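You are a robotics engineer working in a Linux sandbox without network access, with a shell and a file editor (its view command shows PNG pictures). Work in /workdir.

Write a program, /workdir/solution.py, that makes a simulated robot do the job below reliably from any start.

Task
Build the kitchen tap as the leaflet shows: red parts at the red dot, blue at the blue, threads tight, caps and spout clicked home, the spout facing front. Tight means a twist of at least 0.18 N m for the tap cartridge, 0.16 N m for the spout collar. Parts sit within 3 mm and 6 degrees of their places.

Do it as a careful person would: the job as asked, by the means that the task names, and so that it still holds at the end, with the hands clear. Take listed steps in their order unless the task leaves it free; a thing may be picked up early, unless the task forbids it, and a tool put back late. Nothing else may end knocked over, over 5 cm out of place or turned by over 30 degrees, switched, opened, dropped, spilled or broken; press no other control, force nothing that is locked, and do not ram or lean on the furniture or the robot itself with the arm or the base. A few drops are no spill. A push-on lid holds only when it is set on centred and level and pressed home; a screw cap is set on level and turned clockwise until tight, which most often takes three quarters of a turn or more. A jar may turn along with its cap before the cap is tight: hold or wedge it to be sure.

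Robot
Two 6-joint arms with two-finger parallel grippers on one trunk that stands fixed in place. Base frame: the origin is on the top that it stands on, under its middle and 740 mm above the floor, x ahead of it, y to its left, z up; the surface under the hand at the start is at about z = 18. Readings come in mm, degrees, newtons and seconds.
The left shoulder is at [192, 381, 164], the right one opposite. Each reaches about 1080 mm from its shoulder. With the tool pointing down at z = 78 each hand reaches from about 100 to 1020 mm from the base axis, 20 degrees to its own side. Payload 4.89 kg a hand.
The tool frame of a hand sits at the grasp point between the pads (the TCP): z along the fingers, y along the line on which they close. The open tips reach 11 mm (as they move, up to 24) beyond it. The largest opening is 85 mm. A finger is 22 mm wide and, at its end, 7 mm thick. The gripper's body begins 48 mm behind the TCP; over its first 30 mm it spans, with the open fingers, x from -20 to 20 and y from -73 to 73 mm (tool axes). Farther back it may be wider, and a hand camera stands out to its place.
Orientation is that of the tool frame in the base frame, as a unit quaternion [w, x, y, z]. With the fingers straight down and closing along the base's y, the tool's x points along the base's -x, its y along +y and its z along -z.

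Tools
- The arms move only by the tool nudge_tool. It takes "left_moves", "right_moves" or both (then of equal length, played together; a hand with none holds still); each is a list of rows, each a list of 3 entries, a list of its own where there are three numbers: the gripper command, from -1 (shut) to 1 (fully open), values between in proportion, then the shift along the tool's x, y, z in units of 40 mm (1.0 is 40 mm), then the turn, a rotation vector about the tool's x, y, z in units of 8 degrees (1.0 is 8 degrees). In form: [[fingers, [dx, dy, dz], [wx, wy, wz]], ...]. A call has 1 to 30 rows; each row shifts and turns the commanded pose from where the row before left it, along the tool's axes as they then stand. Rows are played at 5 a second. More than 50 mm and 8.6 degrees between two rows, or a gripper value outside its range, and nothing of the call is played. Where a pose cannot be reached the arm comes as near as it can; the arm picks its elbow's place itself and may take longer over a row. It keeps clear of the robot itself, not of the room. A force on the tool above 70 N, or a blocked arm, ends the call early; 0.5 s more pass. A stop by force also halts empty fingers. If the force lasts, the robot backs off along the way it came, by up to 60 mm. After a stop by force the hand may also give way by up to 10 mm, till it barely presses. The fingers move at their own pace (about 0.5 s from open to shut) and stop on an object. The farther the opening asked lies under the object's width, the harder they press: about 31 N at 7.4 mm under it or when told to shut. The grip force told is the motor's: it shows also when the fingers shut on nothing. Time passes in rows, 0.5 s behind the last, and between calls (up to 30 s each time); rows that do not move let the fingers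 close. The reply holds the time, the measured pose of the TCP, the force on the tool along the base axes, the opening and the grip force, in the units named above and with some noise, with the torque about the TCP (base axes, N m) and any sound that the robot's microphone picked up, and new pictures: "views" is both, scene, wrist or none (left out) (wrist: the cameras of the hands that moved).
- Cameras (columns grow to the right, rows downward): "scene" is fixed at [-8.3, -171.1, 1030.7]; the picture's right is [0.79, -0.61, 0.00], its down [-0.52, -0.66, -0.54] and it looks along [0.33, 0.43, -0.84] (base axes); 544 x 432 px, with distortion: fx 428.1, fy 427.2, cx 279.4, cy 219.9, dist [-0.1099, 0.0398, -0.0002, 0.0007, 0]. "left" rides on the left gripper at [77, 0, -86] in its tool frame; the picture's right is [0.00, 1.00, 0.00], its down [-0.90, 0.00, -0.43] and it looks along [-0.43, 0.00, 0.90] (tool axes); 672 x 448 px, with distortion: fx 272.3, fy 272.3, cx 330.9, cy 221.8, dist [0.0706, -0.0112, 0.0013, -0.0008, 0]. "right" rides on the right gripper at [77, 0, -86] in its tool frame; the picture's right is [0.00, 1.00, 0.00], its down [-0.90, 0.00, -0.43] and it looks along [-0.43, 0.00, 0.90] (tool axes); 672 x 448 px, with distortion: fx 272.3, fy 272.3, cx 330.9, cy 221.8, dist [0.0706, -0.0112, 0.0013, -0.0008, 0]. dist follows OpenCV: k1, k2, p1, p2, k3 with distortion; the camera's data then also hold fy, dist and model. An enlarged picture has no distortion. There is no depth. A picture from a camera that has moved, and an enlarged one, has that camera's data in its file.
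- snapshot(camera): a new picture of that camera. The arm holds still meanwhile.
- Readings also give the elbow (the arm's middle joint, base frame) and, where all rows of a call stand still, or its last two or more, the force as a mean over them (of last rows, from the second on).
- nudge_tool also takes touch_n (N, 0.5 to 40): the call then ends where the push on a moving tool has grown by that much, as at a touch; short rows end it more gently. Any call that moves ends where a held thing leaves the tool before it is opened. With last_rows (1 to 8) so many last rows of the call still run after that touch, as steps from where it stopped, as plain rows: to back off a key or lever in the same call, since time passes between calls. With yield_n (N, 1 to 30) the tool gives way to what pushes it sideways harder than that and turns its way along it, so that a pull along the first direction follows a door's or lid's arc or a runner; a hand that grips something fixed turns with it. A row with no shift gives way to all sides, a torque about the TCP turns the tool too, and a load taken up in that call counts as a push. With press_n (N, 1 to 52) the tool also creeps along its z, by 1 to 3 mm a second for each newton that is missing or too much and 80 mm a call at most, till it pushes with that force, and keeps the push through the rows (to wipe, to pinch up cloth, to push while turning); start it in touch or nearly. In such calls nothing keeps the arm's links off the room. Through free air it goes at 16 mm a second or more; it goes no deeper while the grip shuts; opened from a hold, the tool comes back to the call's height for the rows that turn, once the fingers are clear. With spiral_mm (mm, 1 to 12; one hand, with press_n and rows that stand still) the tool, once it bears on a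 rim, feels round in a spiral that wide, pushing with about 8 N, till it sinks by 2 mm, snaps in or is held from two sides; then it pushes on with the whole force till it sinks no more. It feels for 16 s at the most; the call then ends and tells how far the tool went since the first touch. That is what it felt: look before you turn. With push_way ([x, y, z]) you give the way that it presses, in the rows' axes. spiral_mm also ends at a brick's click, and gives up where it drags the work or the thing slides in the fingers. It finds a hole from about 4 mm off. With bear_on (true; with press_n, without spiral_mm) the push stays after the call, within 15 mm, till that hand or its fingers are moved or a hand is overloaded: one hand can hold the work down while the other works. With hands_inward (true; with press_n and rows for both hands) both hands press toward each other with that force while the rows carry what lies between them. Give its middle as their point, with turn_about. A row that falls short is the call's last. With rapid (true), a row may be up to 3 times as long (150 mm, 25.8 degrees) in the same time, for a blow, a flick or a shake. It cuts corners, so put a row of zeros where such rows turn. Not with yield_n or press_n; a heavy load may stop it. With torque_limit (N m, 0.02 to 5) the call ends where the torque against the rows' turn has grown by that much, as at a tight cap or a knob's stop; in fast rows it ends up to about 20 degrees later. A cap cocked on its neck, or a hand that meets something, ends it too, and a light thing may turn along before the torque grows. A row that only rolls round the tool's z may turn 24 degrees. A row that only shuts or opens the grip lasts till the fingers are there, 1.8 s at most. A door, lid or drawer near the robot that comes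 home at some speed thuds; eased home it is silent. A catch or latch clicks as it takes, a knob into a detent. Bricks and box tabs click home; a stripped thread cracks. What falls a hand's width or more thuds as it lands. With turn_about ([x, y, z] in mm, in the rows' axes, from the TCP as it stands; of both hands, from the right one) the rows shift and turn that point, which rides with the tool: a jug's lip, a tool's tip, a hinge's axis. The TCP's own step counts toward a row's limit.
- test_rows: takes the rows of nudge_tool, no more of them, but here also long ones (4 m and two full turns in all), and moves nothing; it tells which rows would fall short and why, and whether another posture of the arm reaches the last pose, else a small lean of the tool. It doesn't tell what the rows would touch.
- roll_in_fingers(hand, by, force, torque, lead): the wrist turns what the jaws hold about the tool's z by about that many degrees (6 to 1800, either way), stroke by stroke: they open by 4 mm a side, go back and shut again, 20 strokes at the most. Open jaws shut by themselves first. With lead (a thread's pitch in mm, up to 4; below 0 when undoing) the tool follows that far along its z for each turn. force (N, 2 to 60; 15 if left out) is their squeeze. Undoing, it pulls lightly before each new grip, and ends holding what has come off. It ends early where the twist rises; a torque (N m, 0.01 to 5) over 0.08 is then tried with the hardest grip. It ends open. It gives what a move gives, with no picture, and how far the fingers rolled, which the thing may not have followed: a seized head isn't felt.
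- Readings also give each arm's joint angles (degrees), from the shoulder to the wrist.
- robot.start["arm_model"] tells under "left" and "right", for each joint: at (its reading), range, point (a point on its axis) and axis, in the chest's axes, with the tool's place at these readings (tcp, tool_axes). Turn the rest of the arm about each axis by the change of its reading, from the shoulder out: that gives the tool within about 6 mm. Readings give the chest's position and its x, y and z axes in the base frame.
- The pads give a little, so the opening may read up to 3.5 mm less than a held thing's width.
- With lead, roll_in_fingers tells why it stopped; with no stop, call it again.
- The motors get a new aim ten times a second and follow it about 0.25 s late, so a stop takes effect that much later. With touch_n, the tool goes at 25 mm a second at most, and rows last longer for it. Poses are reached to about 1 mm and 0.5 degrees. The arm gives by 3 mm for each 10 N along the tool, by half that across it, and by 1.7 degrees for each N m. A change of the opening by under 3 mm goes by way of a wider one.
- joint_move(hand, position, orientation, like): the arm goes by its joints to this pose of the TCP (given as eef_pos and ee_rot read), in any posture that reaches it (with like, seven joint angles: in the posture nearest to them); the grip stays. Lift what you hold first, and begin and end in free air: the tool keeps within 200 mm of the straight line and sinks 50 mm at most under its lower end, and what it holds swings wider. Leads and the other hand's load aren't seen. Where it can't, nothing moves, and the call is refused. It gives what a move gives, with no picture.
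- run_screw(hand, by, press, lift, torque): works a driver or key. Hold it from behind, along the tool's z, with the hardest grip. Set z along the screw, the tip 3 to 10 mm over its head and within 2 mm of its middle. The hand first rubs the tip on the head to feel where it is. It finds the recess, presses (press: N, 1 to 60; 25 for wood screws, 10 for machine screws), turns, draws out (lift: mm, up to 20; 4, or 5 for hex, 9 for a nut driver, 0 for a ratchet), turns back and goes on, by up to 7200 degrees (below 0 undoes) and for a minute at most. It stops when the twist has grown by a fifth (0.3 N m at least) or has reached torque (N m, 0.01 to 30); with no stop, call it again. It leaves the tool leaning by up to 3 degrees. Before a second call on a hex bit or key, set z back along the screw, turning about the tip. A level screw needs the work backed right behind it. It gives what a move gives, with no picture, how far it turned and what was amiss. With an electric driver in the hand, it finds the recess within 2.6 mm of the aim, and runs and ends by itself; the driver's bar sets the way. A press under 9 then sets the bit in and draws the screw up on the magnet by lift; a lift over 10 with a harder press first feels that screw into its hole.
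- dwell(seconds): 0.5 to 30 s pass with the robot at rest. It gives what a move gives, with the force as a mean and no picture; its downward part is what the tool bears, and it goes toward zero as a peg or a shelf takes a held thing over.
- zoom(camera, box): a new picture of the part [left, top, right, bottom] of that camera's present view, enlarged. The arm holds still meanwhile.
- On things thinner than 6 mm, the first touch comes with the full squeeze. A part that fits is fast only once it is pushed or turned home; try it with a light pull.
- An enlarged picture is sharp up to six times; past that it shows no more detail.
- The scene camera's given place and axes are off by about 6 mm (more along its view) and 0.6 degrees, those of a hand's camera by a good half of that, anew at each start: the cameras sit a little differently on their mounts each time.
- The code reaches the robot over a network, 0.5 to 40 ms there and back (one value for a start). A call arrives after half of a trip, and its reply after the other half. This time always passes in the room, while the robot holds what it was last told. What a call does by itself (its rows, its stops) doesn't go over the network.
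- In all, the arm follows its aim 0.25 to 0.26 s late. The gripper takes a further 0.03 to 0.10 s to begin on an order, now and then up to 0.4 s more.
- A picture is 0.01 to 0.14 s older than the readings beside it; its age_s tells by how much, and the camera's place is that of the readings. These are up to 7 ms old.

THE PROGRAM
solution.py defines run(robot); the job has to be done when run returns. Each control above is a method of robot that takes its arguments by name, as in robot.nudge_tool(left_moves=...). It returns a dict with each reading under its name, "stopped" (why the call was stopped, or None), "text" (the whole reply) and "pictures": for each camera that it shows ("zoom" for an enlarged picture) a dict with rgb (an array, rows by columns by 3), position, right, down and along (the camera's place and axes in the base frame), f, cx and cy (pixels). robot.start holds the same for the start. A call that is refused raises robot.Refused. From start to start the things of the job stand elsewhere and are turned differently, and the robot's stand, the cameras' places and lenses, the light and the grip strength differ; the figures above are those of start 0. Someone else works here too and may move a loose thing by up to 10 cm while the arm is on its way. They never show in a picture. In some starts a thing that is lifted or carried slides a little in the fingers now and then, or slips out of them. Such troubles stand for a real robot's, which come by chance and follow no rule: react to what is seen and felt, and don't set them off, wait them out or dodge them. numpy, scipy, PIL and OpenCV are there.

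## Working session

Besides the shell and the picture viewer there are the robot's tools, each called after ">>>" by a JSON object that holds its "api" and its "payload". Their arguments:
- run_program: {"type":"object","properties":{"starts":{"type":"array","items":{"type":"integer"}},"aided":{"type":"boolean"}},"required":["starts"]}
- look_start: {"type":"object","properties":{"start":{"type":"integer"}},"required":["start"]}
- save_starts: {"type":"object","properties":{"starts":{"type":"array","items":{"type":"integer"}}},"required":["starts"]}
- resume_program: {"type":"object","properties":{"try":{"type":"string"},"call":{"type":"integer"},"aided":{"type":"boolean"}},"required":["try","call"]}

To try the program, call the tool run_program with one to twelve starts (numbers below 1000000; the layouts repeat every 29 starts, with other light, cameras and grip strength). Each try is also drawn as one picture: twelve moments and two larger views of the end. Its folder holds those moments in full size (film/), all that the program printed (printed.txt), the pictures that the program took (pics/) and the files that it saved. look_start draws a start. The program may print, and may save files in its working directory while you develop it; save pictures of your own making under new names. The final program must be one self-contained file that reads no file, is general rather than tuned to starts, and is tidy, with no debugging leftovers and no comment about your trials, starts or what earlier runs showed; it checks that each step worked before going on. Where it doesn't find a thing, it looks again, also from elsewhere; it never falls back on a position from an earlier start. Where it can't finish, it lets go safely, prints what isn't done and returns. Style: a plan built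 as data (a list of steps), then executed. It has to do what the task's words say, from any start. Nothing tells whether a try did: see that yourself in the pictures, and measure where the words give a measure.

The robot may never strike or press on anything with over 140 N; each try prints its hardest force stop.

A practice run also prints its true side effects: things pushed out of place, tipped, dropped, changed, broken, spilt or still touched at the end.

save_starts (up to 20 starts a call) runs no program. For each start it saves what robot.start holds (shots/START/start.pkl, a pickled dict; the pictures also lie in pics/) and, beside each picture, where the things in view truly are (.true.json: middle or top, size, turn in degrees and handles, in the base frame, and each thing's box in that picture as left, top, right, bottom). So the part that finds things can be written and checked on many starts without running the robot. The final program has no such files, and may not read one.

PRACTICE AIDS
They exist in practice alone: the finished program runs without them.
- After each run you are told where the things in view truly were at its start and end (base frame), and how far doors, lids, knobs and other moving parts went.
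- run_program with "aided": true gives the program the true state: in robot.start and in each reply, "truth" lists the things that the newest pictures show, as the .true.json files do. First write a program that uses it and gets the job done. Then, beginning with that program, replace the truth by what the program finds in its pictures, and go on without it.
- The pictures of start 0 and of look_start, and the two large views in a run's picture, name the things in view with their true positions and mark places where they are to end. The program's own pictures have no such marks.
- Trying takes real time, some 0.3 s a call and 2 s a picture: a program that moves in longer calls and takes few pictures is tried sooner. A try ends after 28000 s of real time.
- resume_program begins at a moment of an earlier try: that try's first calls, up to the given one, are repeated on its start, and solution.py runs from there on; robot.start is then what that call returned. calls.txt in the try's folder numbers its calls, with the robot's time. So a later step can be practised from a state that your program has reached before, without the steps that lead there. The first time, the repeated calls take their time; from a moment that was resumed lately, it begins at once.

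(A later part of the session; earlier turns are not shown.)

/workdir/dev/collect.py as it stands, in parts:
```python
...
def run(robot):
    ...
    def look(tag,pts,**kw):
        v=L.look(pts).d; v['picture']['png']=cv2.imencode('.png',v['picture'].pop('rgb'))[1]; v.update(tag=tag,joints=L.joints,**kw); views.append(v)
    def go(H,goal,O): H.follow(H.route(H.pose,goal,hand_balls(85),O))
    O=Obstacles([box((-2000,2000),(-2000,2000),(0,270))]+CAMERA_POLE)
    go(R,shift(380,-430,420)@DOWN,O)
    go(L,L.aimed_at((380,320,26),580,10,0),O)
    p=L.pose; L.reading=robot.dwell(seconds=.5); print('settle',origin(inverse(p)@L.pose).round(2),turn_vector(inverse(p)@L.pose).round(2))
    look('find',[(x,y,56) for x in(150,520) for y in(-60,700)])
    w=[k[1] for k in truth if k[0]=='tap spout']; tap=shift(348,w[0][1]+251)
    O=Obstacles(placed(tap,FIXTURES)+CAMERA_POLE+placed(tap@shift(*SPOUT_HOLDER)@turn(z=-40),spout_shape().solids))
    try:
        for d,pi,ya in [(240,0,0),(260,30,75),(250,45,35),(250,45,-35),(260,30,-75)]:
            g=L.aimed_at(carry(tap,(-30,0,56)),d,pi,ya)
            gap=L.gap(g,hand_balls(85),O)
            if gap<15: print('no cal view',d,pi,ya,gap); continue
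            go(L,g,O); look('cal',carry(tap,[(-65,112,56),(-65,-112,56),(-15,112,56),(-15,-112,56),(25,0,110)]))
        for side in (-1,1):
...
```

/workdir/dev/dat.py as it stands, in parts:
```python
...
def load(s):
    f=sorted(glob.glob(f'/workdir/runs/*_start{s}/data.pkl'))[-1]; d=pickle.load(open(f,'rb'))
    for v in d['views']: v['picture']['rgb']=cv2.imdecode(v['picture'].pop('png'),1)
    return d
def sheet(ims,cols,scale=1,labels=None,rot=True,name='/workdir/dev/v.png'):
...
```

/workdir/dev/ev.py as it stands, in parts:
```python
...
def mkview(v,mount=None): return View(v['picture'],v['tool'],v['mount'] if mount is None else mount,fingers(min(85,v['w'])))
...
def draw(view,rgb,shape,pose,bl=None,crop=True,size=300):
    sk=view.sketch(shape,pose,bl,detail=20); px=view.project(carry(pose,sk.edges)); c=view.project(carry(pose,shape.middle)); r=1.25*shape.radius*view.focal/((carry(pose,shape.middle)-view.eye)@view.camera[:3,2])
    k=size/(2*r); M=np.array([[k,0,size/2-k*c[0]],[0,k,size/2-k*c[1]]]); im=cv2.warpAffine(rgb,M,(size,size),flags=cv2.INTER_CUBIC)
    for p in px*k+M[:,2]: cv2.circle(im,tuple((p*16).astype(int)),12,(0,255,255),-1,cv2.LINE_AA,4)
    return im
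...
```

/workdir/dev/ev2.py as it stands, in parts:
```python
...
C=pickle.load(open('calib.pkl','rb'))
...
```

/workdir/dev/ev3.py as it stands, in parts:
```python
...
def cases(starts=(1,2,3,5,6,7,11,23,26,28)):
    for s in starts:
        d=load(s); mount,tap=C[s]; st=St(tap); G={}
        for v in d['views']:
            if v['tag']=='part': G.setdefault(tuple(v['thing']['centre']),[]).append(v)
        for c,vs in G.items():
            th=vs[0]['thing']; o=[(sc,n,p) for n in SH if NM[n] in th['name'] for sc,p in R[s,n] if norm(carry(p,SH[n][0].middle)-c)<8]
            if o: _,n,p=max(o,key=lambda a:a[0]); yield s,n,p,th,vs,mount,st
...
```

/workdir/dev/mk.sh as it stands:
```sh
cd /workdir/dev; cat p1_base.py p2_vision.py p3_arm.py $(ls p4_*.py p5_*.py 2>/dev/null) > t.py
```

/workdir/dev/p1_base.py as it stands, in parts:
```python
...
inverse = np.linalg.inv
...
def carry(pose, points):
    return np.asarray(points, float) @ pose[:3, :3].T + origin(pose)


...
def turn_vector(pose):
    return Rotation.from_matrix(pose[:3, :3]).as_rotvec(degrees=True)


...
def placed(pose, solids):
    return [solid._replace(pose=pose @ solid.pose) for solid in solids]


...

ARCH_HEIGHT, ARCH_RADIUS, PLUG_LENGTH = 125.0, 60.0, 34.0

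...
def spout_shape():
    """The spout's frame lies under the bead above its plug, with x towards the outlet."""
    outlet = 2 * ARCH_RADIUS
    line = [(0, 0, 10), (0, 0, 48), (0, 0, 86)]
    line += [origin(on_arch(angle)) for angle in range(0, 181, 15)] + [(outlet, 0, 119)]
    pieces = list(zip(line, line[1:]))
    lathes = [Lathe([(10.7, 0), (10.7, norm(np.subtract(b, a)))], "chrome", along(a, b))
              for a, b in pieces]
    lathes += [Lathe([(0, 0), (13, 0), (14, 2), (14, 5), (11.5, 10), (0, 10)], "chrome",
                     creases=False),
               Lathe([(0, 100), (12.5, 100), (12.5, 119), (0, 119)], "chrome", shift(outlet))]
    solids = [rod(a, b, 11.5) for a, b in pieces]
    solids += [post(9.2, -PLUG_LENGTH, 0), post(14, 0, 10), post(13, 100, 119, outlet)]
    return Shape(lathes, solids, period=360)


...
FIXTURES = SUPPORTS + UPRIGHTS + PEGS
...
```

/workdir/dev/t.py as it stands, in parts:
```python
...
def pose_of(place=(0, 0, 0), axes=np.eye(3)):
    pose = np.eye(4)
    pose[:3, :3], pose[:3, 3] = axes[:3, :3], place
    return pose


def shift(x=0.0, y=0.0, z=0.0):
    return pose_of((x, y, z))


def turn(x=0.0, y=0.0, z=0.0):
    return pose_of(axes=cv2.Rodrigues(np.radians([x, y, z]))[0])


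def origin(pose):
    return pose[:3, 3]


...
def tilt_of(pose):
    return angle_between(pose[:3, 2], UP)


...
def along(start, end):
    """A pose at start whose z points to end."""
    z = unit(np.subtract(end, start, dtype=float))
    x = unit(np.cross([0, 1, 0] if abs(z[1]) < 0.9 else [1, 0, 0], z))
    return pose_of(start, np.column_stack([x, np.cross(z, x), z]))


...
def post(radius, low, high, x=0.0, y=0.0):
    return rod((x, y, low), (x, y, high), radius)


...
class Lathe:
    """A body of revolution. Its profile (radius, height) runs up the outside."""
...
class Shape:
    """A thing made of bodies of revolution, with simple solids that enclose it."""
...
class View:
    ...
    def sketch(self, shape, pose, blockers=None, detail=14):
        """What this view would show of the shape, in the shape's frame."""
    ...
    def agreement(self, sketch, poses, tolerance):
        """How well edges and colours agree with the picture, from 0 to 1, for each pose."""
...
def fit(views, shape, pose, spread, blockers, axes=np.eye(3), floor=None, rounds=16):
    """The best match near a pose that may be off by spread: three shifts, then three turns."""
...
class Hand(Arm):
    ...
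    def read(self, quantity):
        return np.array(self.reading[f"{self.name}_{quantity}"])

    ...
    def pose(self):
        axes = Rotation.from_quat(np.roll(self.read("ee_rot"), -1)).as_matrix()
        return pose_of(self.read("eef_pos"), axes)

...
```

View /workdir/dev/v.png

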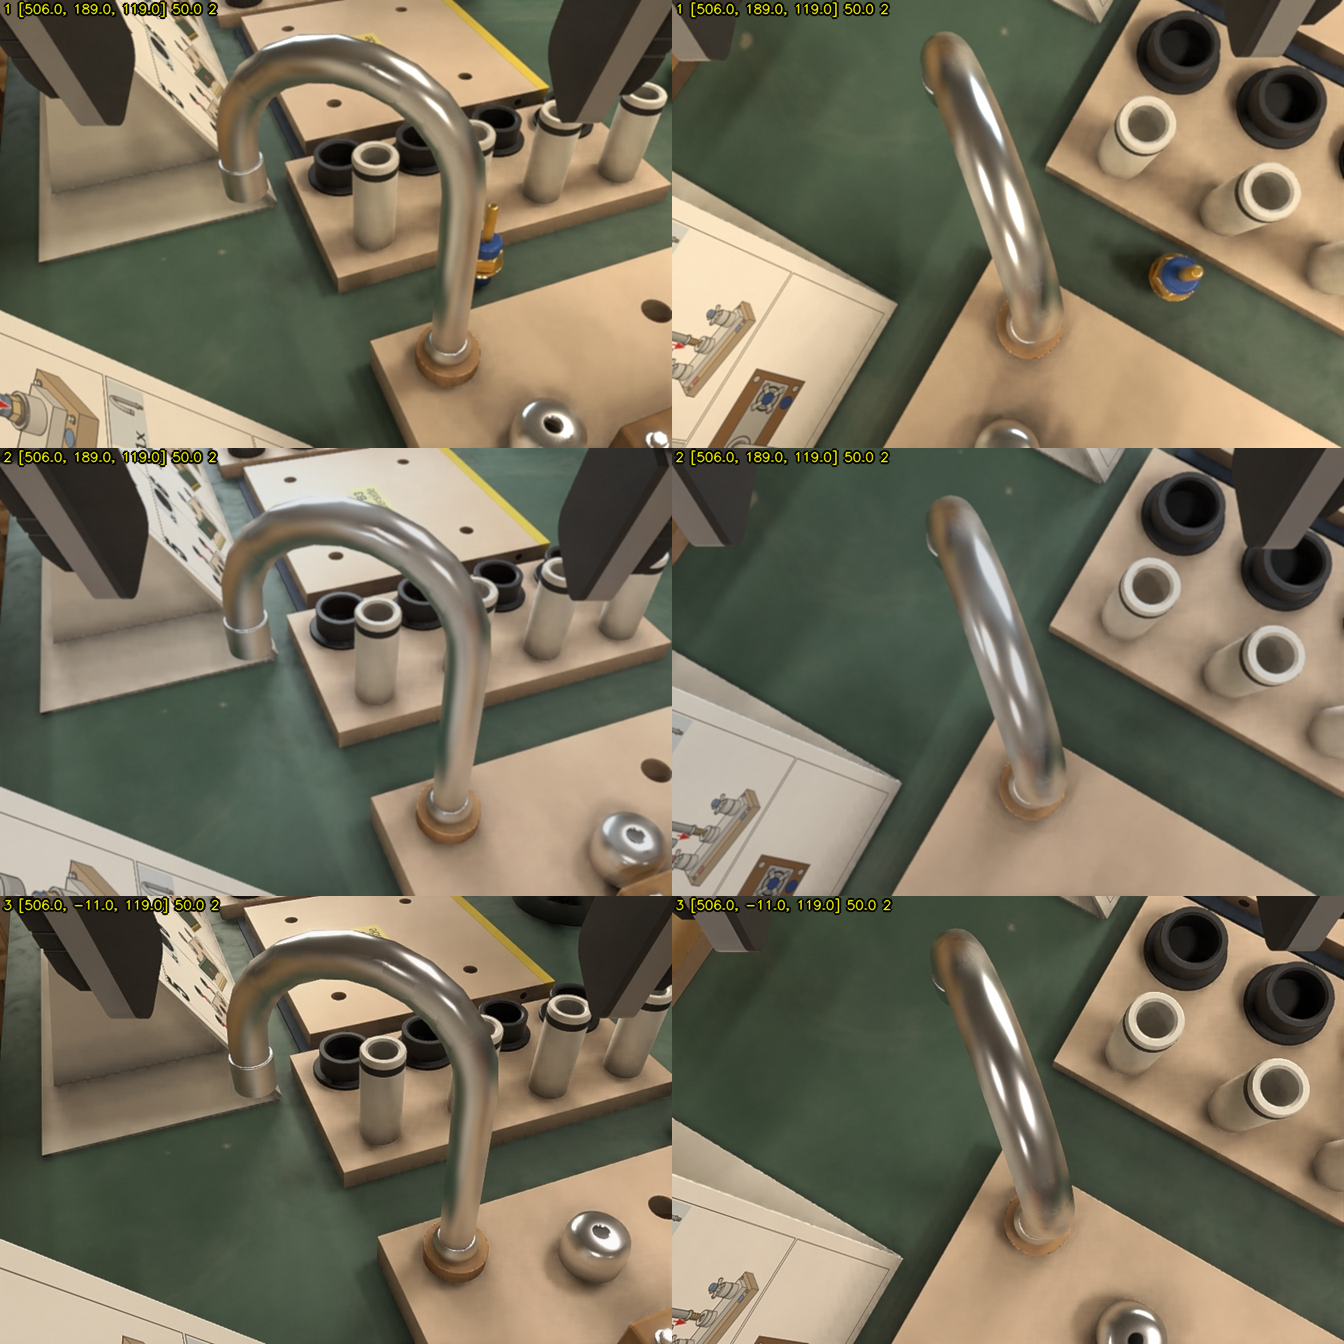

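```bash
cd /workdir/dev; cat > /tmp/a.py <<'E'
from ev2 import *
from scipy.optimize import minimize
def mk(H,R,r,end,ol,orad,ext):
    arch=lambda a: shift(R,0,H)@turn(y=a)@shift(-R)
    line=[(0,0,10),(0,0,48),(0,0,86)]+[origin(arch(a)) for a in np.linspace(0,end,13)]
    pieces=list(zip(line,line[1:]))
    lathes=[Lathe([(r,0),(r,norm(np.subtract(b,a)))],'chrome',along(a,b)) for a,b in pieces]
    lathes+=[Lathe([(0,ext),(orad,ext),(orad,ext+ol),(0,ext+ol)],'chrome',arch(end))]
    return Shape(lathes,[rod(a,b,11.5) for a,b in pieces]+[post(9.2,-34,0)],360)
VS=[]
for s in (1,2,3,5,7):
    d=load(s); mount,tap=C[s]
    for v in d['views']:
        if v['tag']=='part' and v['thing']['name']=='tap spout': VS.append((mkview(v,mount),tap,v['picture']['rgb']))
def P(x): return shift(109+x[7],-209+x[8],38)@turn(z=-40+x[9])@turn(x[10],2+x[11])
def score(x,tol):
    sh=mk(*x[:7]); return np.mean([v.agreement(v.sketch(sh,tap@P(x)),(tap@P(x))[None],tol)[0,0] for v,tap,_ in VS])
x=np.array([125,58,10.3,180,19,12.2,5,0,0,0,0,0.]); sd=np.diag([3,2,.5,4,2,.5,3,.5,.5,1,.5,.5]); rng=np.random.default_rng(0)
t0=time.time()
for k,tol in enumerate(np.geomspace(2.5,.4,22)):
    X=x+rng.normal(size=(70,len(sd)))@sd; sc=np.array([score(a,tol) for a in X]); L=X[np.argsort(-sc)[:14]]
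    sd=(L-x)/np.sqrt(14); x=L.mean(0)
    if k%3==0: print(k,sc.max().round(3),x,round(time.time()-t0))
sh=mk(*x[:7])
sheet([draw(v,rgb,sh,tap@P(x),size=660) for v,tap,rgb in VS[:4]],2)
E
OMP_NUM_THREADS=1 python3 - < /tmp/a.py
```

```text
0 0.74 [126.06  59.88  10.24 180.18  18.77  12.21   5.43   0.16  -0.07  -0.24  -0.24   0.17] 8
3 0.727 [126.4   60.23  10.29 182.33  16.99  12.22   9.08   0.59  -0.48  -0.41  -0.5    0.64] 25
6 0.687 [126.14  60.01  10.21 181.95  15.76  12.21   8.44   1.11  -0.79  -0.23  -0.36   0.54] 42
9 0.608 [126.03  59.98  10.2  181.64  15.96  12.22   6.48   1.24  -0.83   0.11  -0.15   0.56] 59
12 0.536 [126.04  60.    10.2  181.56  16.17  12.23   6.6    1.19  -0.79   0.05  -0.18   0.55] 77
15 0.494 [126.05  60.03  10.2  181.41  16.37  12.19   6.86   1.14  -0.75   0.    -0.19   0.56] 94
18 0.495 [126.04  60.05  10.2  181.39  16.46  12.19   7.     1.11  -0.73  -0.01  -0.2    0.57] 111
21 0.496 [126.04  60.03  10.2  181.45  16.39  12.21   6.92   1.12  -0.74   0.01  -0.2    0.57] 128
```

View /workdir/dev/v.png

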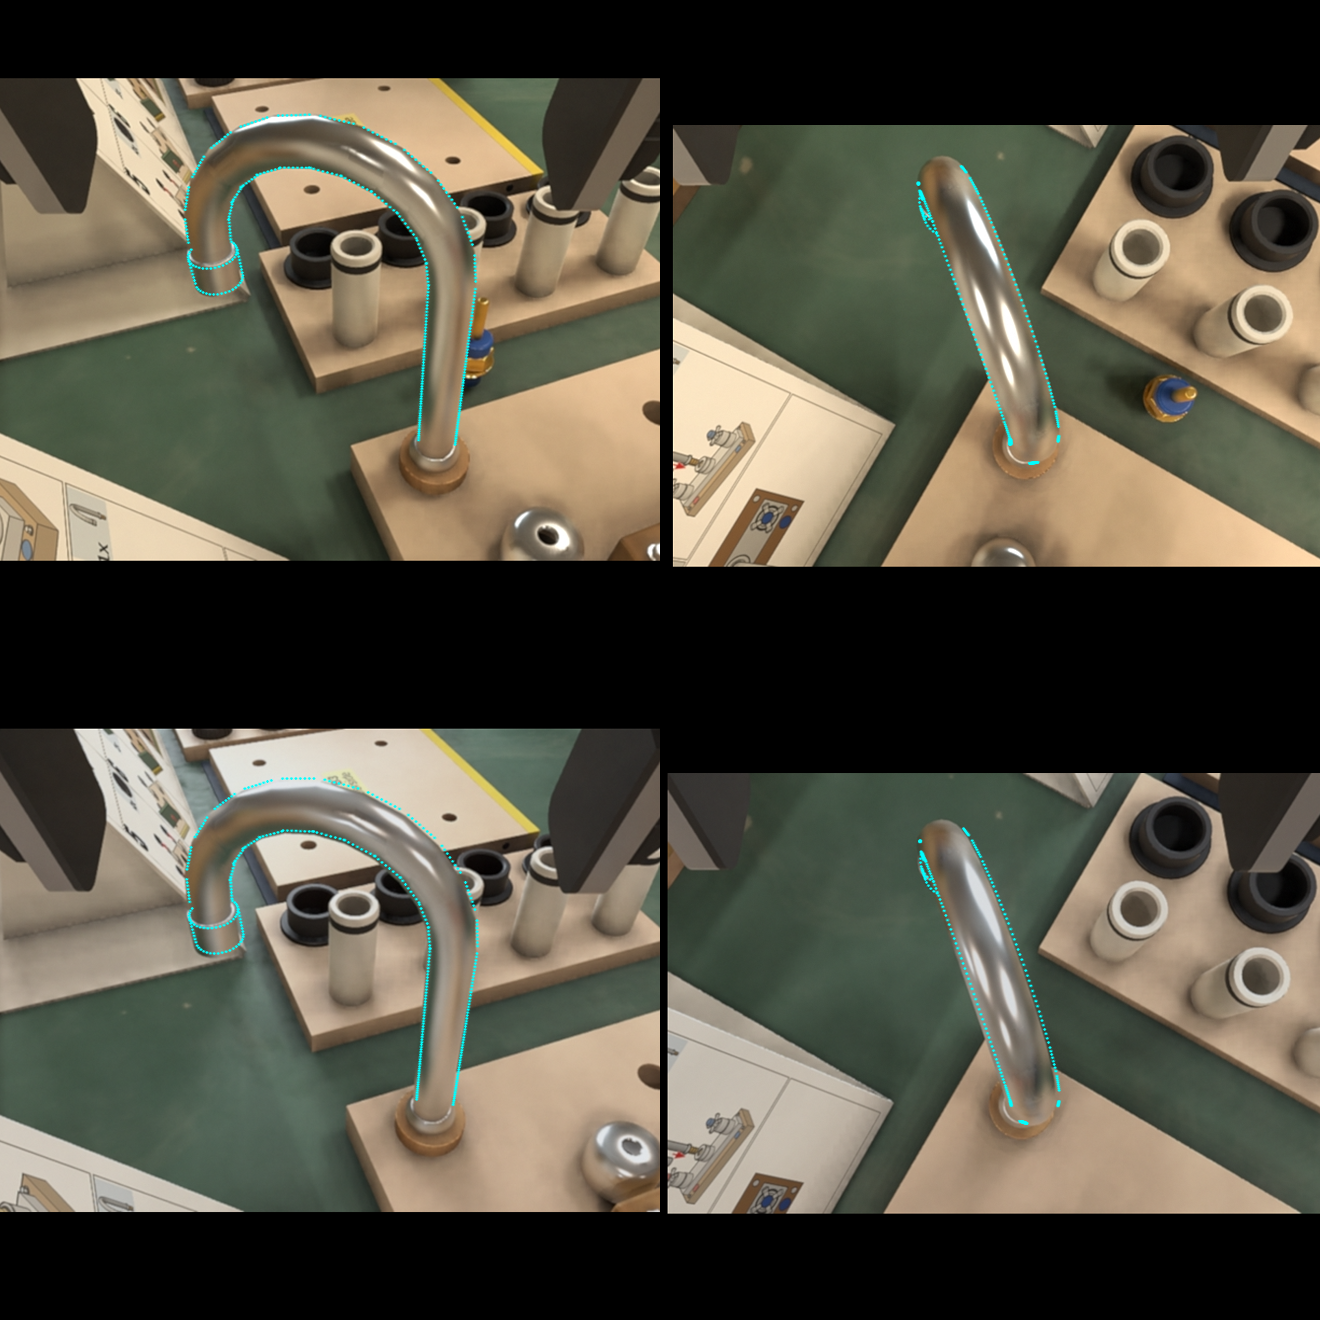

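```bash
cd /workdir/dev; python3 - <<'E'
s=open('p1_base.py').read()
s=s.replace("ARCH_HEIGHT, ARCH_RADIUS, PLUG_LENGTH = 125.0, 60.0, 34.0","ARCH_HEIGHT, ARCH_RADIUS, PLUG_LENGTH = 126.0, 60.0, 34.0")
s=s.replace("Lathe([(10.7, 0), (10.7, norm","Lathe([(10.2, 0), (10.2, norm")
s=s.replace("[(0, 100), (12.5, 100), (12.5, 119), (0, 119)]","[(0, 102.7), (12.2, 102.7), (12.2, 119), (0, 119)]")
open('p1_base.py','w').write(s)
E
sh mk.sh; cat > /tmp/a.py <<'E'
from ev2 import *
sh=spout_shape()
for s in (1,2,3,5,6,7,11,23,26,28):
    d=load(s); mount,tap=C[s]
    vs=[v for v in d['views'] if v['tag']=='part' and v['thing']['name']=='tap spout']; V=[mkview(v,mount) for v in vs]
    P=tap@shift(110,-210,38)@turn(z=-40)@turn(0,2.5)
    m=fit(V,sh,P,(2,2,2,1.5,1.5,2),placed(tap,FIXTURES),rounds=20); e=inverse(P)@m.pose
    e0=inverse(vs[0]['mount'])@mount
    print(s,round(m.score,2),origin(e),turn_vector(e),'top',carry(e,(0,0,160))-[0,0,160],'tap',origin(tap),'mnt',origin(e0),turn_vector(e0),[v['picture'].get('age_s') for v in vs],len([v for v in d['views'] if v['tag']=='cal']))
print({k:v for k,v in vs[0]['picture'].items() if k!='rgb'})
E
OMP_NUM_THREADS=1 python3 - < /tmp/a.py
```

```text
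1 0.62 [ 0.43  3.24 -0.68] [ 0.75 -0.24 -0.36] top [-0.26  1.14 -0.7 ] tap [348.12 439.95   0.12] mnt [-2.11 -2.15 -0.46] [-0.13 -0.16  0.4 ] [0.055, 0.051] 3
2 0.66 [ 1.13  2.36 -1.09] [ 0.23 -0.31  0.06] top [ 0.26  1.71 -1.09] tap [347.94 439.8    0.35] mnt [-1.27  3.91  0.04] [-0.18  0.07 -0.03] [0.125, 0.105] 3
3 0.65 [ 0.2   2.94 -0.83] [ 0.67 -0.29 -0.48] top [-0.63  1.07 -0.85] tap [347.94 240.01   0.12] mnt [ 3.72 -1.74  0.1 ] [-0.11 -0.36  0.12] [0.029, 0.042] 5
5 0.71 [ 0.17 -0.78 -0.26] [ 0.02 -0.14 -0.06] top [-0.22 -0.83 -0.26] tap [348.18 240.08   0.22] mnt [-5.16  1.5   1.48] [-0.58 -0.17 -0.2 ] [0.046, 0.039] 5
6 0.66 [-0.16  2.04 -1.07] [ 0.69 -0.2  -0.4 ] top [-0.73  0.12 -1.08] tap [348.08 239.93   0.21] mnt [-0.32  0.81 10.31] [-0.22  0.15  0.22] [0.123, 0.126] 5
7 0.64 [ 0.1   3.48 -0.45] [ 0.65 -0.21 -0.49] top [-0.49  1.65 -0.47] tap [348.1  189.76   0.36] mnt [-0.14 -2.75  3.88] [ 0.12 -0.12  0.05] [0.077, 0.083] 4
11 0.62 [ 0.31  0.33 -0.87] [-0.01 -0.26 -0.29] top [-0.41  0.38 -0.87] tap [347.89 239.87  -0.09] mnt [-0.69 -3.08  0.49] [-0.14 -0.14 -0.24] [0.036, 0.038] 5
23 0.6 [ 0.09  0.57 -0.6 ] [-0.11 -0.13 -0.43] top [-0.26  0.88 -0.6 ] tap [347.97 239.91   0.39] mnt [-2.09 -4.94 -1.07] [-0.1   0.36  0.26] [0.033, 0.039] 5
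26 0.64 [ 0.53  0.97 -0.69] [ 0.08 -0.25 -0.22] top [-0.18  0.75 -0.7 ] tap [348.04 239.97  -0.22] mnt [-1.93 -2.67  7.01] [ 0.06 -0.13  0.23] [0.113, 0.125] 5
28 0.67 [ 0.32  2.95 -0.53] [ 0.53 -0.37 -0.49] top [-0.71  1.48 -0.54] tap [348.04 440.03   0.57] mnt [ 1.96 -0.83 -1.74] [-0.18 -0.16 -0.26] [0.026, 0.038] 3
{'position': array([584.4, 407.7, 352. ]), 'right': array([ 0.94, -0.33,  0.  ]), 'down': array([-0.24, -0.67,  0.71]), 'along': array([-0.23, -0.67, -0.71]), 'f': 603.7, 'cx': 315.3, 'cy': 217.3, 'age_s': 0.026}
```

```bash
cd /workdir/dev; cat > /tmp/a.py <<'E'
from ev2 import *
sh=spout_shape()
for s in (1,2,3,5,7,11):
    d=load(s); mount,tap=C[s]
    for v in d['views']:
        if v['tag'] in('cal','find') or (v['tag']=='part' and v['thing']['name']=='tap spout'):
            p=v['picture']; cam=pose_of(p['position'],Rotation.from_matrix(np.column_stack([p[a] for a in('right','down','along')])).as_matrix())
            e=inverse(v['tool']@v['mount'])@cam; o=''
            if v['tag']=='part':
                V=mkview(v,mount); P=tap@shift(110,-210,37.3)@turn(z=-40)@turn(0,2.3)
                m=fit([V],sh,P,(2,2,0,0,0,1),placed(tap,FIXTURES),axes=V.camera[:3,:3],rounds=20); o=(round(m.score,2),(carry(m.pose,sh.middle)-carry(P,sh.middle))@V.camera[:3,:3],turn_vector(inverse(V.camera)@m.pose@inverse(P)@V.camera)[2].round(2))
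            print(s,v['tag'],origin(e),turn_vector(e),p['f'],p['cx'],p['cy'],v['joints'].round(),o)
E
OMP_NUM_THREADS=1 python3 - < /tmp/a.py
```

```text
1 find [ 0.24  0.12 -0.04] [-0.01  0.01 -0.03] 440.6 335.2 265.6 [ -6. -17.  79.  47.  92.  -6.] 
1 cal [ 0.22 -0.64 -0.05] [-0.02 -0.02 -0.01] 763.5 338.0 172.6 [-22. -12. 122.  87. 100. -20.] 
1 cal [ 0.8  -0.1  -0.28] [-0.06  0.15  0.11] 616.2 356.7 285.4 [-24. -43. 139.  99.  94.  51.] 
1 cal [0.2  0.48 0.27] [-0.05 -0.03  0.04] 619.4 316.9 286.9 [ -51.  -39.  136.   94.   86. -126.] 
1 part [0.1  0.73 0.54] [-0.15 -0.06 -0.09] 603.7 313.3 213.0 [ -12.    2.   95.   86.   73. -123.] (np.float64(0.57), array([ 0.68, -0.04, -0.  ]), np.float64(-0.16))
1 part [ 0.47 -0.1  -0.27] [-0.03 -0.15  0.03] 698.2 343.9 261.4 [ 17.   7.  79.  75. 100. -42.] (np.float64(0.62), array([ 1.36,  1.32, -0.  ]), np.float64(0.42))
2 find [-0.18 -0.2   0.14] [ 0.    0.09 -0.08] 439.0 337.4 266.1 [ -6. -17.  79.  47.  92.  -6.] 
2 cal [ 0.2  -0.27  0.45] [-0.06 -0.02 -0.02] 715.1 335.3 172.1 [-22. -12. 122.  87. 100. -20.] 
2 cal [-0.18  0.77  0.31] [0.05 0.07 0.06] 551.3 346.6 276.7 [-23. -42. 138.  99.  93.  52.] 
2 cal [-0.23  0.08  0.26] [-0.06 -0.   -0.08] 553.8 326.6 279.9 [ -51.  -40.  136.   94.   86. -126.] 
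2 part [-0.82  0.08  0.1 ] [-0.14  0.   -0.12] 600.6 315.5 216.3 [ -11.    2.   95.   86.   74. -123.] (np.float64(0.63), array([ 1.5 , -0.96,  0.  ]), np.float64(-0.05))
2 part [-0.44 -0.29  0.5 ] [-0.04  0.03 -0.1 ] 697.9 346.3 256.3 [ 17.   7.  79.  75. 100. -42.] (np.float64(0.69), array([ 2.23,  0.33, -0.  ]), np.float64(0.16))
3 find [-0.03 -0.02  0.35] [ 0.01 -0.05  0.04] 437.6 336.6 266.8 [ -6. -17.  80.  48.  92.  -6.] 
3 cal [-0.29 -0.03  0.75] [0.02 0.04 0.02] 719.4 331.5 168.0 [  7.  -6. 117.  86.  87.   6.] 
3 cal [0.34 0.31 0.4 ] [-0.03  0.05  0.07] 553.8 346.6 278.0 [ 22. -22. 129. 106.  95.  97.] 
3 cal [0.19 0.62 0.48] [ 0.04 -0.01 -0.03] 690.2 363.1 253.5 [ 37. -27. 139. 118. 109.  71.] 
3 cal [-0.09  0.8   0.77] [ 0.03 -0.    0.02] 690.6 317.1 256.0 [-23. -70. 149.  90.  73. -56.] 
3 cal [0.08 0.78 0.78] [-0.08 -0.07  0.02] 549.0 322.9 279.5 [ -4. -37. 136. 100.  86. -79.] 
3 part [0.26 1.16 1.01] [-0.12 -0.05  0.02] 609.5 312.0 215.1 [  10.    9.   89.   94.   71. -100.] (np.float64(0.67), array([ 0.16, -0.2 , -0.  ]), np.float64(-0.33))
3 part [-0.07  0.71  0.32] [-0.   -0.07 -0.02] 698.2 341.4 266.4 [ 34.  26.  54.  66.  96. -25.] (np.float64(0.61), array([ 0.39, -0.49, -0.  ]), np.float64(0.43))
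5 find [-0.07 -0.26  0.28] [-0.06  0.02 -0.01] 440.6 337.4 265.6 [ -6. -16.  79.  47.  92.  -6.] 
5 cal [ 0.2  -0.2  -0.08] [-0.02 -0.01 -0.01] 714.8 334.1 177.3 [  7.  -6. 117.  86.  87.   6.] 
5 cal [0.71 0.17 0.14] [-0.08  0.07 -0.  ] 551.4 346.6 280.6 [ 22. -22. 129. 106.  95.  97.] 
5 cal [-0.04  0.48  0.02] [-0.05  0.07 -0.03] 693.9 357.3 249.9 [ 37. -28. 139. 118. 108.  71.] 
5 cal [0.03 0.85 0.3 ] [ 0.06 -0.11 -0.06] 690.2 317.1 250.9 [-23. -70. 149.  90.  73. -56.] 
5 cal [-0.32  0.71  0.3 ] [-0.04 -0.16 -0.17] 549.0 324.9 279.5 [ -4. -36. 136. 100.  85. -79.] 
5 part [-0.05  0.84  0.9 ] [-0.11 -0.12 -0.18] 600.6 316.5 220.5 [  10.    9.   89.   94.   71. -100.] (np.float64(0.7), array([0.07, 0.68, 0.  ]), np.float64(0.13))
5 part [0.29 0.28 0.33] [-0.06 -0.1  -0.07] 697.9 345.1 256.3 [ 34.  26.  54.  66.  97. -25.] (np.float64(0.74), array([-0.73,  0.41, -0.  ]), np.float64(-0.07))
7 find [ 0.04  0.21 -0.05] [ 0.02 -0.03 -0.07] 439.0 335.2 266.1 [ -6. -16.  79.  47.  91.  -6.] 
7 cal [ 0.2  -0.01  0.1 ] [ 0.04 -0.09 -0.02] 763.9 346.1 156.1 [ 13.  -3. 114.  87.  85.  12.] 
7 cal [-0.07  0.61  0.07] [ 0.04  0.02 -0.02] 695.8 329.2 154.9 [ 33. -35. 146. 128. 100.  32.] 
7 cal [0.33 1.07 0.71] [-0.02 -0.05 -0.04] 616.2 354.5 287.7 [ 30. -16. 125. 108.  94. 104.] 
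7 cal [-1.06  0.64  0.27] [ 0.18  0.03 -0.03] 616.2 320.3 285.4 [  8. -31. 134. 105.  86. -67.] 
7 part [-0.59  1.27  0.06] [ 0.21 -0.14  0.01] 606.5 314.2 222.7 [ 16.  11.  86.  96.  71. -95.] (np.float64(0.69), array([ 0.42, -0.16, -0.  ]), np.float64(-0.06))
7 part [-0.36  0.08  0.13] [ 0.06 -0.07 -0.02] 694.2 348.7 257.3 [ 38.  33.  43.  62.  96. -22.] (np.float64(0.57), array([ 1.41,  0.73, -0.  ]), np.float64(0.15))
11 find [-0.07 -0.57 -0.18] [-0.03  0.02 -0.  ] 439.0 336.7 267.7 [ -6. -17.  79.  47.  92.  -6.] 
11 cal [-0.22 -0.81 -0.19] [ 0.03  0.02 -0.05] 711.2 335.3 171.2 [  7.  -6. 117.  86.  87.   6.] 
11 cal [-0.16  0.32  0.3 ] [-0.1   0.02  0.01] 553.8 350.5 278.0 [ 22. -22. 129. 106.  94.  97.] 
11 cal [0.4  0.16 0.21] [-0.08 -0.    0.09] 690.2 355.9 253.5 [ 38. -27. 139. 118. 109.  71.] 
11 cal [-0.66  0.19 -0.14] [0.09 0.03 0.01] 693.9 316.9 249.9 [-23. -70. 149.  90.  74. -56.] 
11 cal [-0.59 -0.26 -0.07] [-0.02 -0.05 -0.05] 551.4 323.8 278.7 [ -4. -37. 136. 100.  85. -80.] 
11 part [-0.95  0.11  0.03] [-0.12 -0.04  0.01] 606.7 313.1 220.5 [  10.    8.   90.   94.   71. -100.] (np.float64(0.67), array([ 0.25, -0.2 ,  0.  ]), np.float64(0.1))
11 part [-0.64 -0.44  0.05] [ 0.03 -0.02 -0.04] 698.2 342.7 258.8 [ 34.  26.  54.  66.  97. -25.] (np.float64(0.57), array([ 0.08, -0.22,  0.  ]), np.float64(0.47))
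```

```bash
cd /workdir/dev; cat > /tmp/a.py <<'E'
from ev2 import *
for r in ('009','010'):
    vs=pickle.load(open(f'/workdir/runs/{r}_start0/views.pkl','rb'))
    print(r,[(k,v['tag'],v['h']) for k,v in enumerate(vs)])
sheet([v['rgb'] for v in vs][-6:],2,1,[v['tag'] for v in vs][-6:])
E
OMP_NUM_THREADS=1 python3 - < /tmp/a.py; cat /workdir/runs/010_start0/solution.py | tail -45
```

```text
009 [(0, 'washer', 'right'), (1, 'washer_done', 'right'), (2, 'cart', 'right'), (3, 'cart_done', 'right'), (4, 'shroud', 'right'), (5, 'shroud_done', 'right'), (6, 'handle', 'right'), (7, 'handle_done', 'right'), (8, 'cap', 'right'), (9, 'cap_done', 'right'), (10, 'collar', 'right'), (11, 'collar_done', 'right')]
010 [(0, 'a', 'right'), (1, 'b', 'right'), (2, 'c', 'right'), (3, 'd', 'right'), (4, 'e', 'right')]
        r=s.robot.zoom(camera=cam,box=box)
        Image.fromarray(r['pictures']['zoom']['rgb']).save(name+'.png'); pickle.dump(r['pictures']['zoom'],open(name+'.pkl','wb')); return r
    def zoomat(s,name,h,P,half):
        R=RR(s.r[h+'_ee_rot']); c=np.array(s.r[h+'_eef_pos'])+R@[77,0,-86]
        v=R.T@(np.array(P)-c); d=v@[-.428,0,.904]; u=331+272*v[1]/d; w=222+272*(v@[-.904,0,-.428])/d; k=272*half/d
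        return s.zoom(name,h,[int(max(0,u-1.5*k)),int(max(0,w-k)),int(min(672,u+1.5*k)),int(min(448,w+k))])
    def look(s,h,P,dist,pitch,yaw=0):
        "camera axis at P; pitch 0 is straight down"
        R=rz(yaw)@ry(25.3-pitch)@DOWN
        al=R@[-.428,0,.904]; c=np.array(P)-dist*al
        s.goto(h,c-R@[77,0,-86],R,hold=2)
    def jm(s,h,p,R,settle=True):
        a=Rot.from_matrix(R).as_quat()
        s.r=s.robot.joint_move(hand=h,position=[float(v) for v in p],orientation=[a[3],a[0],a[1],a[2]],like=s.r[h+'_joint angles']); s.cmd=(np.array(p,float),R)
        if settle: s.r=s.robot.dwell(seconds=.5)
    def jlook(s,h,P,dist,pitch,yaw):
        R=rz(yaw)@ry(25.3-pitch)@DOWN
        s.jm(h,np.array(P)-dist*(R@[-.428,0,.904])-R@[77,0,-86],R)
    views=[]
    def zz(s,h,tag,P,half):
        r=s.zoomat('z',h,P,half); v=dict(r['pictures']['zoom']); v.update(tag=tag,cmd=s.cmd,p=s.r[h+'_eef_pos'],q=s.r[h+'_ee_rot'],h=h,r={k:w for k,w in s.r.items() if k not in('pictures','text')}); s.views.append(v)
        pickle.dump(s.views,open('views.pkl','wb'))
    def n(s,h,rows,tag='',**kw):
        s.r=s.robot.nudge_tool(**{h+'_moves':rows},**kw); s.brief(h,tag)
    def grip(s,h,w):
        s.g[h]=w/42.5-1; s.n(h,[[s.g[h],[0,0,0],[0,0,0]]],f'grip{w}')
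def ext(w): return np.sqrt(57.5**2-(w/2-5.7)**2)-33
def run(robot):
    x=X(robot);h='right'
    def still(n): return [[x.g[h],[0,0,0],[0,0,0]]]*n
    def press(tag,n,f,**kw): x.n(h,still(n),tag,press_n=f,**kw)
    def tr(): print([(t['name'],t['centre'],t['yaw'],t['tilt']) for t in robot.snapshot(camera=h)['truth'] if 'spout' in t['name']])
    M=[348,240]; x.g[h]=.23
    x.jm(h,[*M,230],rz(90)@DOWN); x.jm(h,[*M,124.5],rz(90)@DOWN)
    x.r=robot.roll_in_fingers(hand=h,by=900,lead=1.5,torque=.24); x.brief(h,'roll')
    x.jm(h,[*M,300],RR(x.r[h+'_ee_rot'])); tr()
    x.jm(h,[*M,330],DOWN)
    S=rz(-40)@ry(2); F=np.array([456.5,31,38])
    R=S@DOWN; P=F+S@[6,0,160]
    x.grip(h,40); x.jm(h,P+[0,0,90],R); x.zz(h,'a',P+[0,0,0],100); x.jm(h,P,R); x.grip(h,0); x.zz(h,'b',P+[0,0,-60],100)
    x.goto(h,P+S[:,2]*45,R,step=5); x.jm(h,P+[0,0,180],rz(-40)@DOWN); tr()
    x.jm(h,[348-6,240,380],rz(70)@DOWN)
    x.jm(h,[348-6,240,320],rz(180)@DOWN); tr(); x.zz(h,'c',[348,240,250],100);  x.zz(h,'d',[348,240,120],40)
    press('spout',10,6); press('spout',10,15); press('spout',10,25); tr()
    x.grip(h,40); x.jm(h,[342,240,380],rz(180)@DOWN); tr(); x.zz(h,'e',[348,240,120],50)
```

View /workdir/dev/v.png

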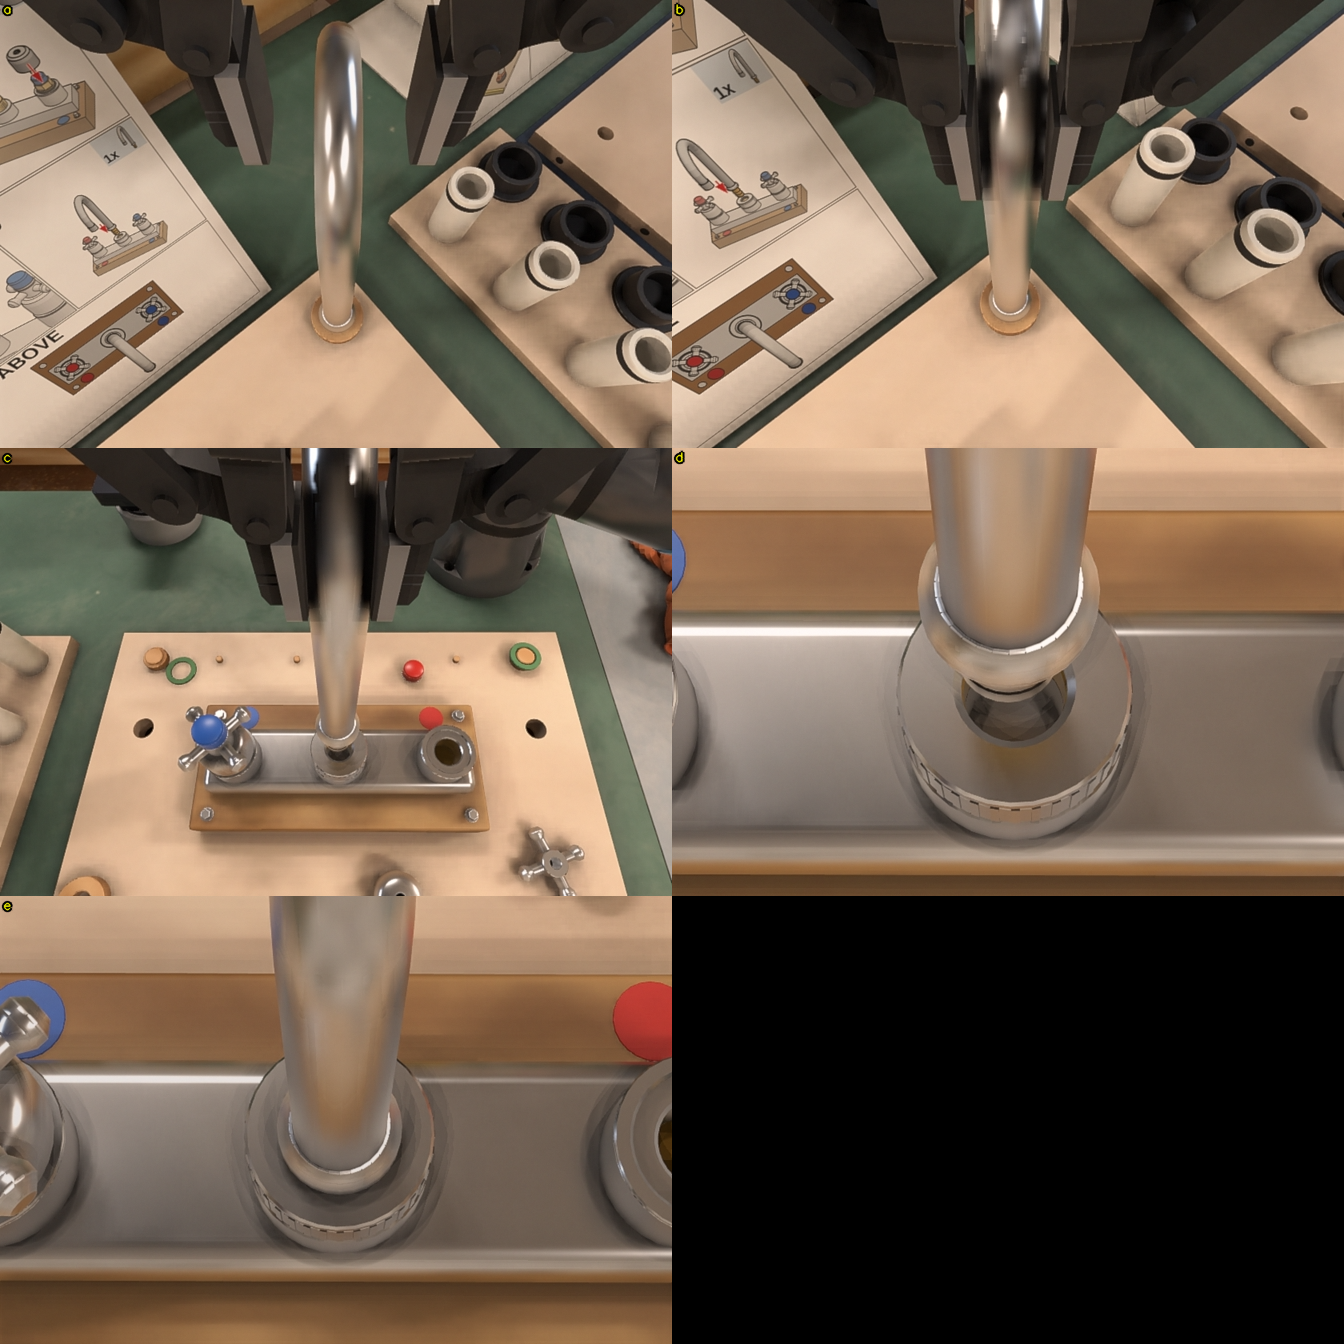

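```bash
cd /workdir/dev; cat > /tmp/a.py <<'E'
from ev3 import *
def cem(x,sd,score,tols,n=60):
    rng=np.random.default_rng(0); x=np.array(x,float); sd=np.diag(sd)
    for tol in tols:
        X=x+rng.normal(size=(n,len(sd)))@sd; sc=np.array([score(a,tol) for a in X]); L=X[np.argsort(-sc)[:12]]
        sd=(L-x)/np.sqrt(12); x=L.mean(0)
    return x,sc.max()
def cap(x,c): return Shape([Lathe([(0,0),(x[0],0),(x[0],x[1])],'chrome'),Lathe([(0,x[1]),(x[2],x[1]),(x[3],x[4]),(x[5],x[6]),(0,x[7])],c)],[post(10.5,0,17)])
K=[]
for s,n,p,th,vs,mount,st in cases():
    if 'cap' in n:
        V=[mkview(v,mount) for v in vs]; c='red' if n[0]=='r' else 'blue'
        K.append([V,c,p if th['tilt']>2 else pose_of(origin(p)),th,vs])
print(len(K))
x=np.array([10.5,2,10.3,10.3,14,6,16.2,17])
for it in range(3):
    for k in K:
        t=k[3]['tilt']>2; m=fit(k[0],cap(x,k[1]),k[2],(1.5,1.5,0,10*t,10*t,0),CAMERA_POLE,floor=26,rounds=20); k[2]=m.pose
        if t: print(round(m.score,2),round(tilt_of(m.pose),1),k[3]['tilt'],end=' | ')
    def score(x,tol):
        sh=cap(x,'red'); return np.mean([v.agreement(v.sketch(sh,k[2]),k[2][None],tol)[0,0] for k in K for v in k[0]])
    x,sc=cem(x,[.2,.5,.2,.3,1,1,.5,.3],score,np.geomspace(.5,.2,6)); print(x,sc)
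sheet([draw(v,b['picture']['rgb'],cap(x,'red'),k[2],size=330) for k in K for v,b in zip(k[0],k[4])][:16],4)
E
OMP_NUM_THREADS=1 python3 - < /tmp/a.py
```

```text
11
0.94 18.0 20 | 0.94 17.6 20 | 0.91 18.9 24 | [10.37  2.82 10.35 10.31 13.71  5.94 16.   16.4 ] 0.6729632459332162
0.94 18.9 20 | 0.94 20.1 20 | 0.92 23.0 24 | [10.36  3.41 10.39 10.32 13.56  6.72 15.65 16.3 ] 0.6888426896986736
0.94 19.7 20 | 0.95 19.8 20 | 0.91 21.9 24 | [10.36  3.29 10.41 10.31 13.43  6.17 15.31 16.33] 0.6883493477705552
```

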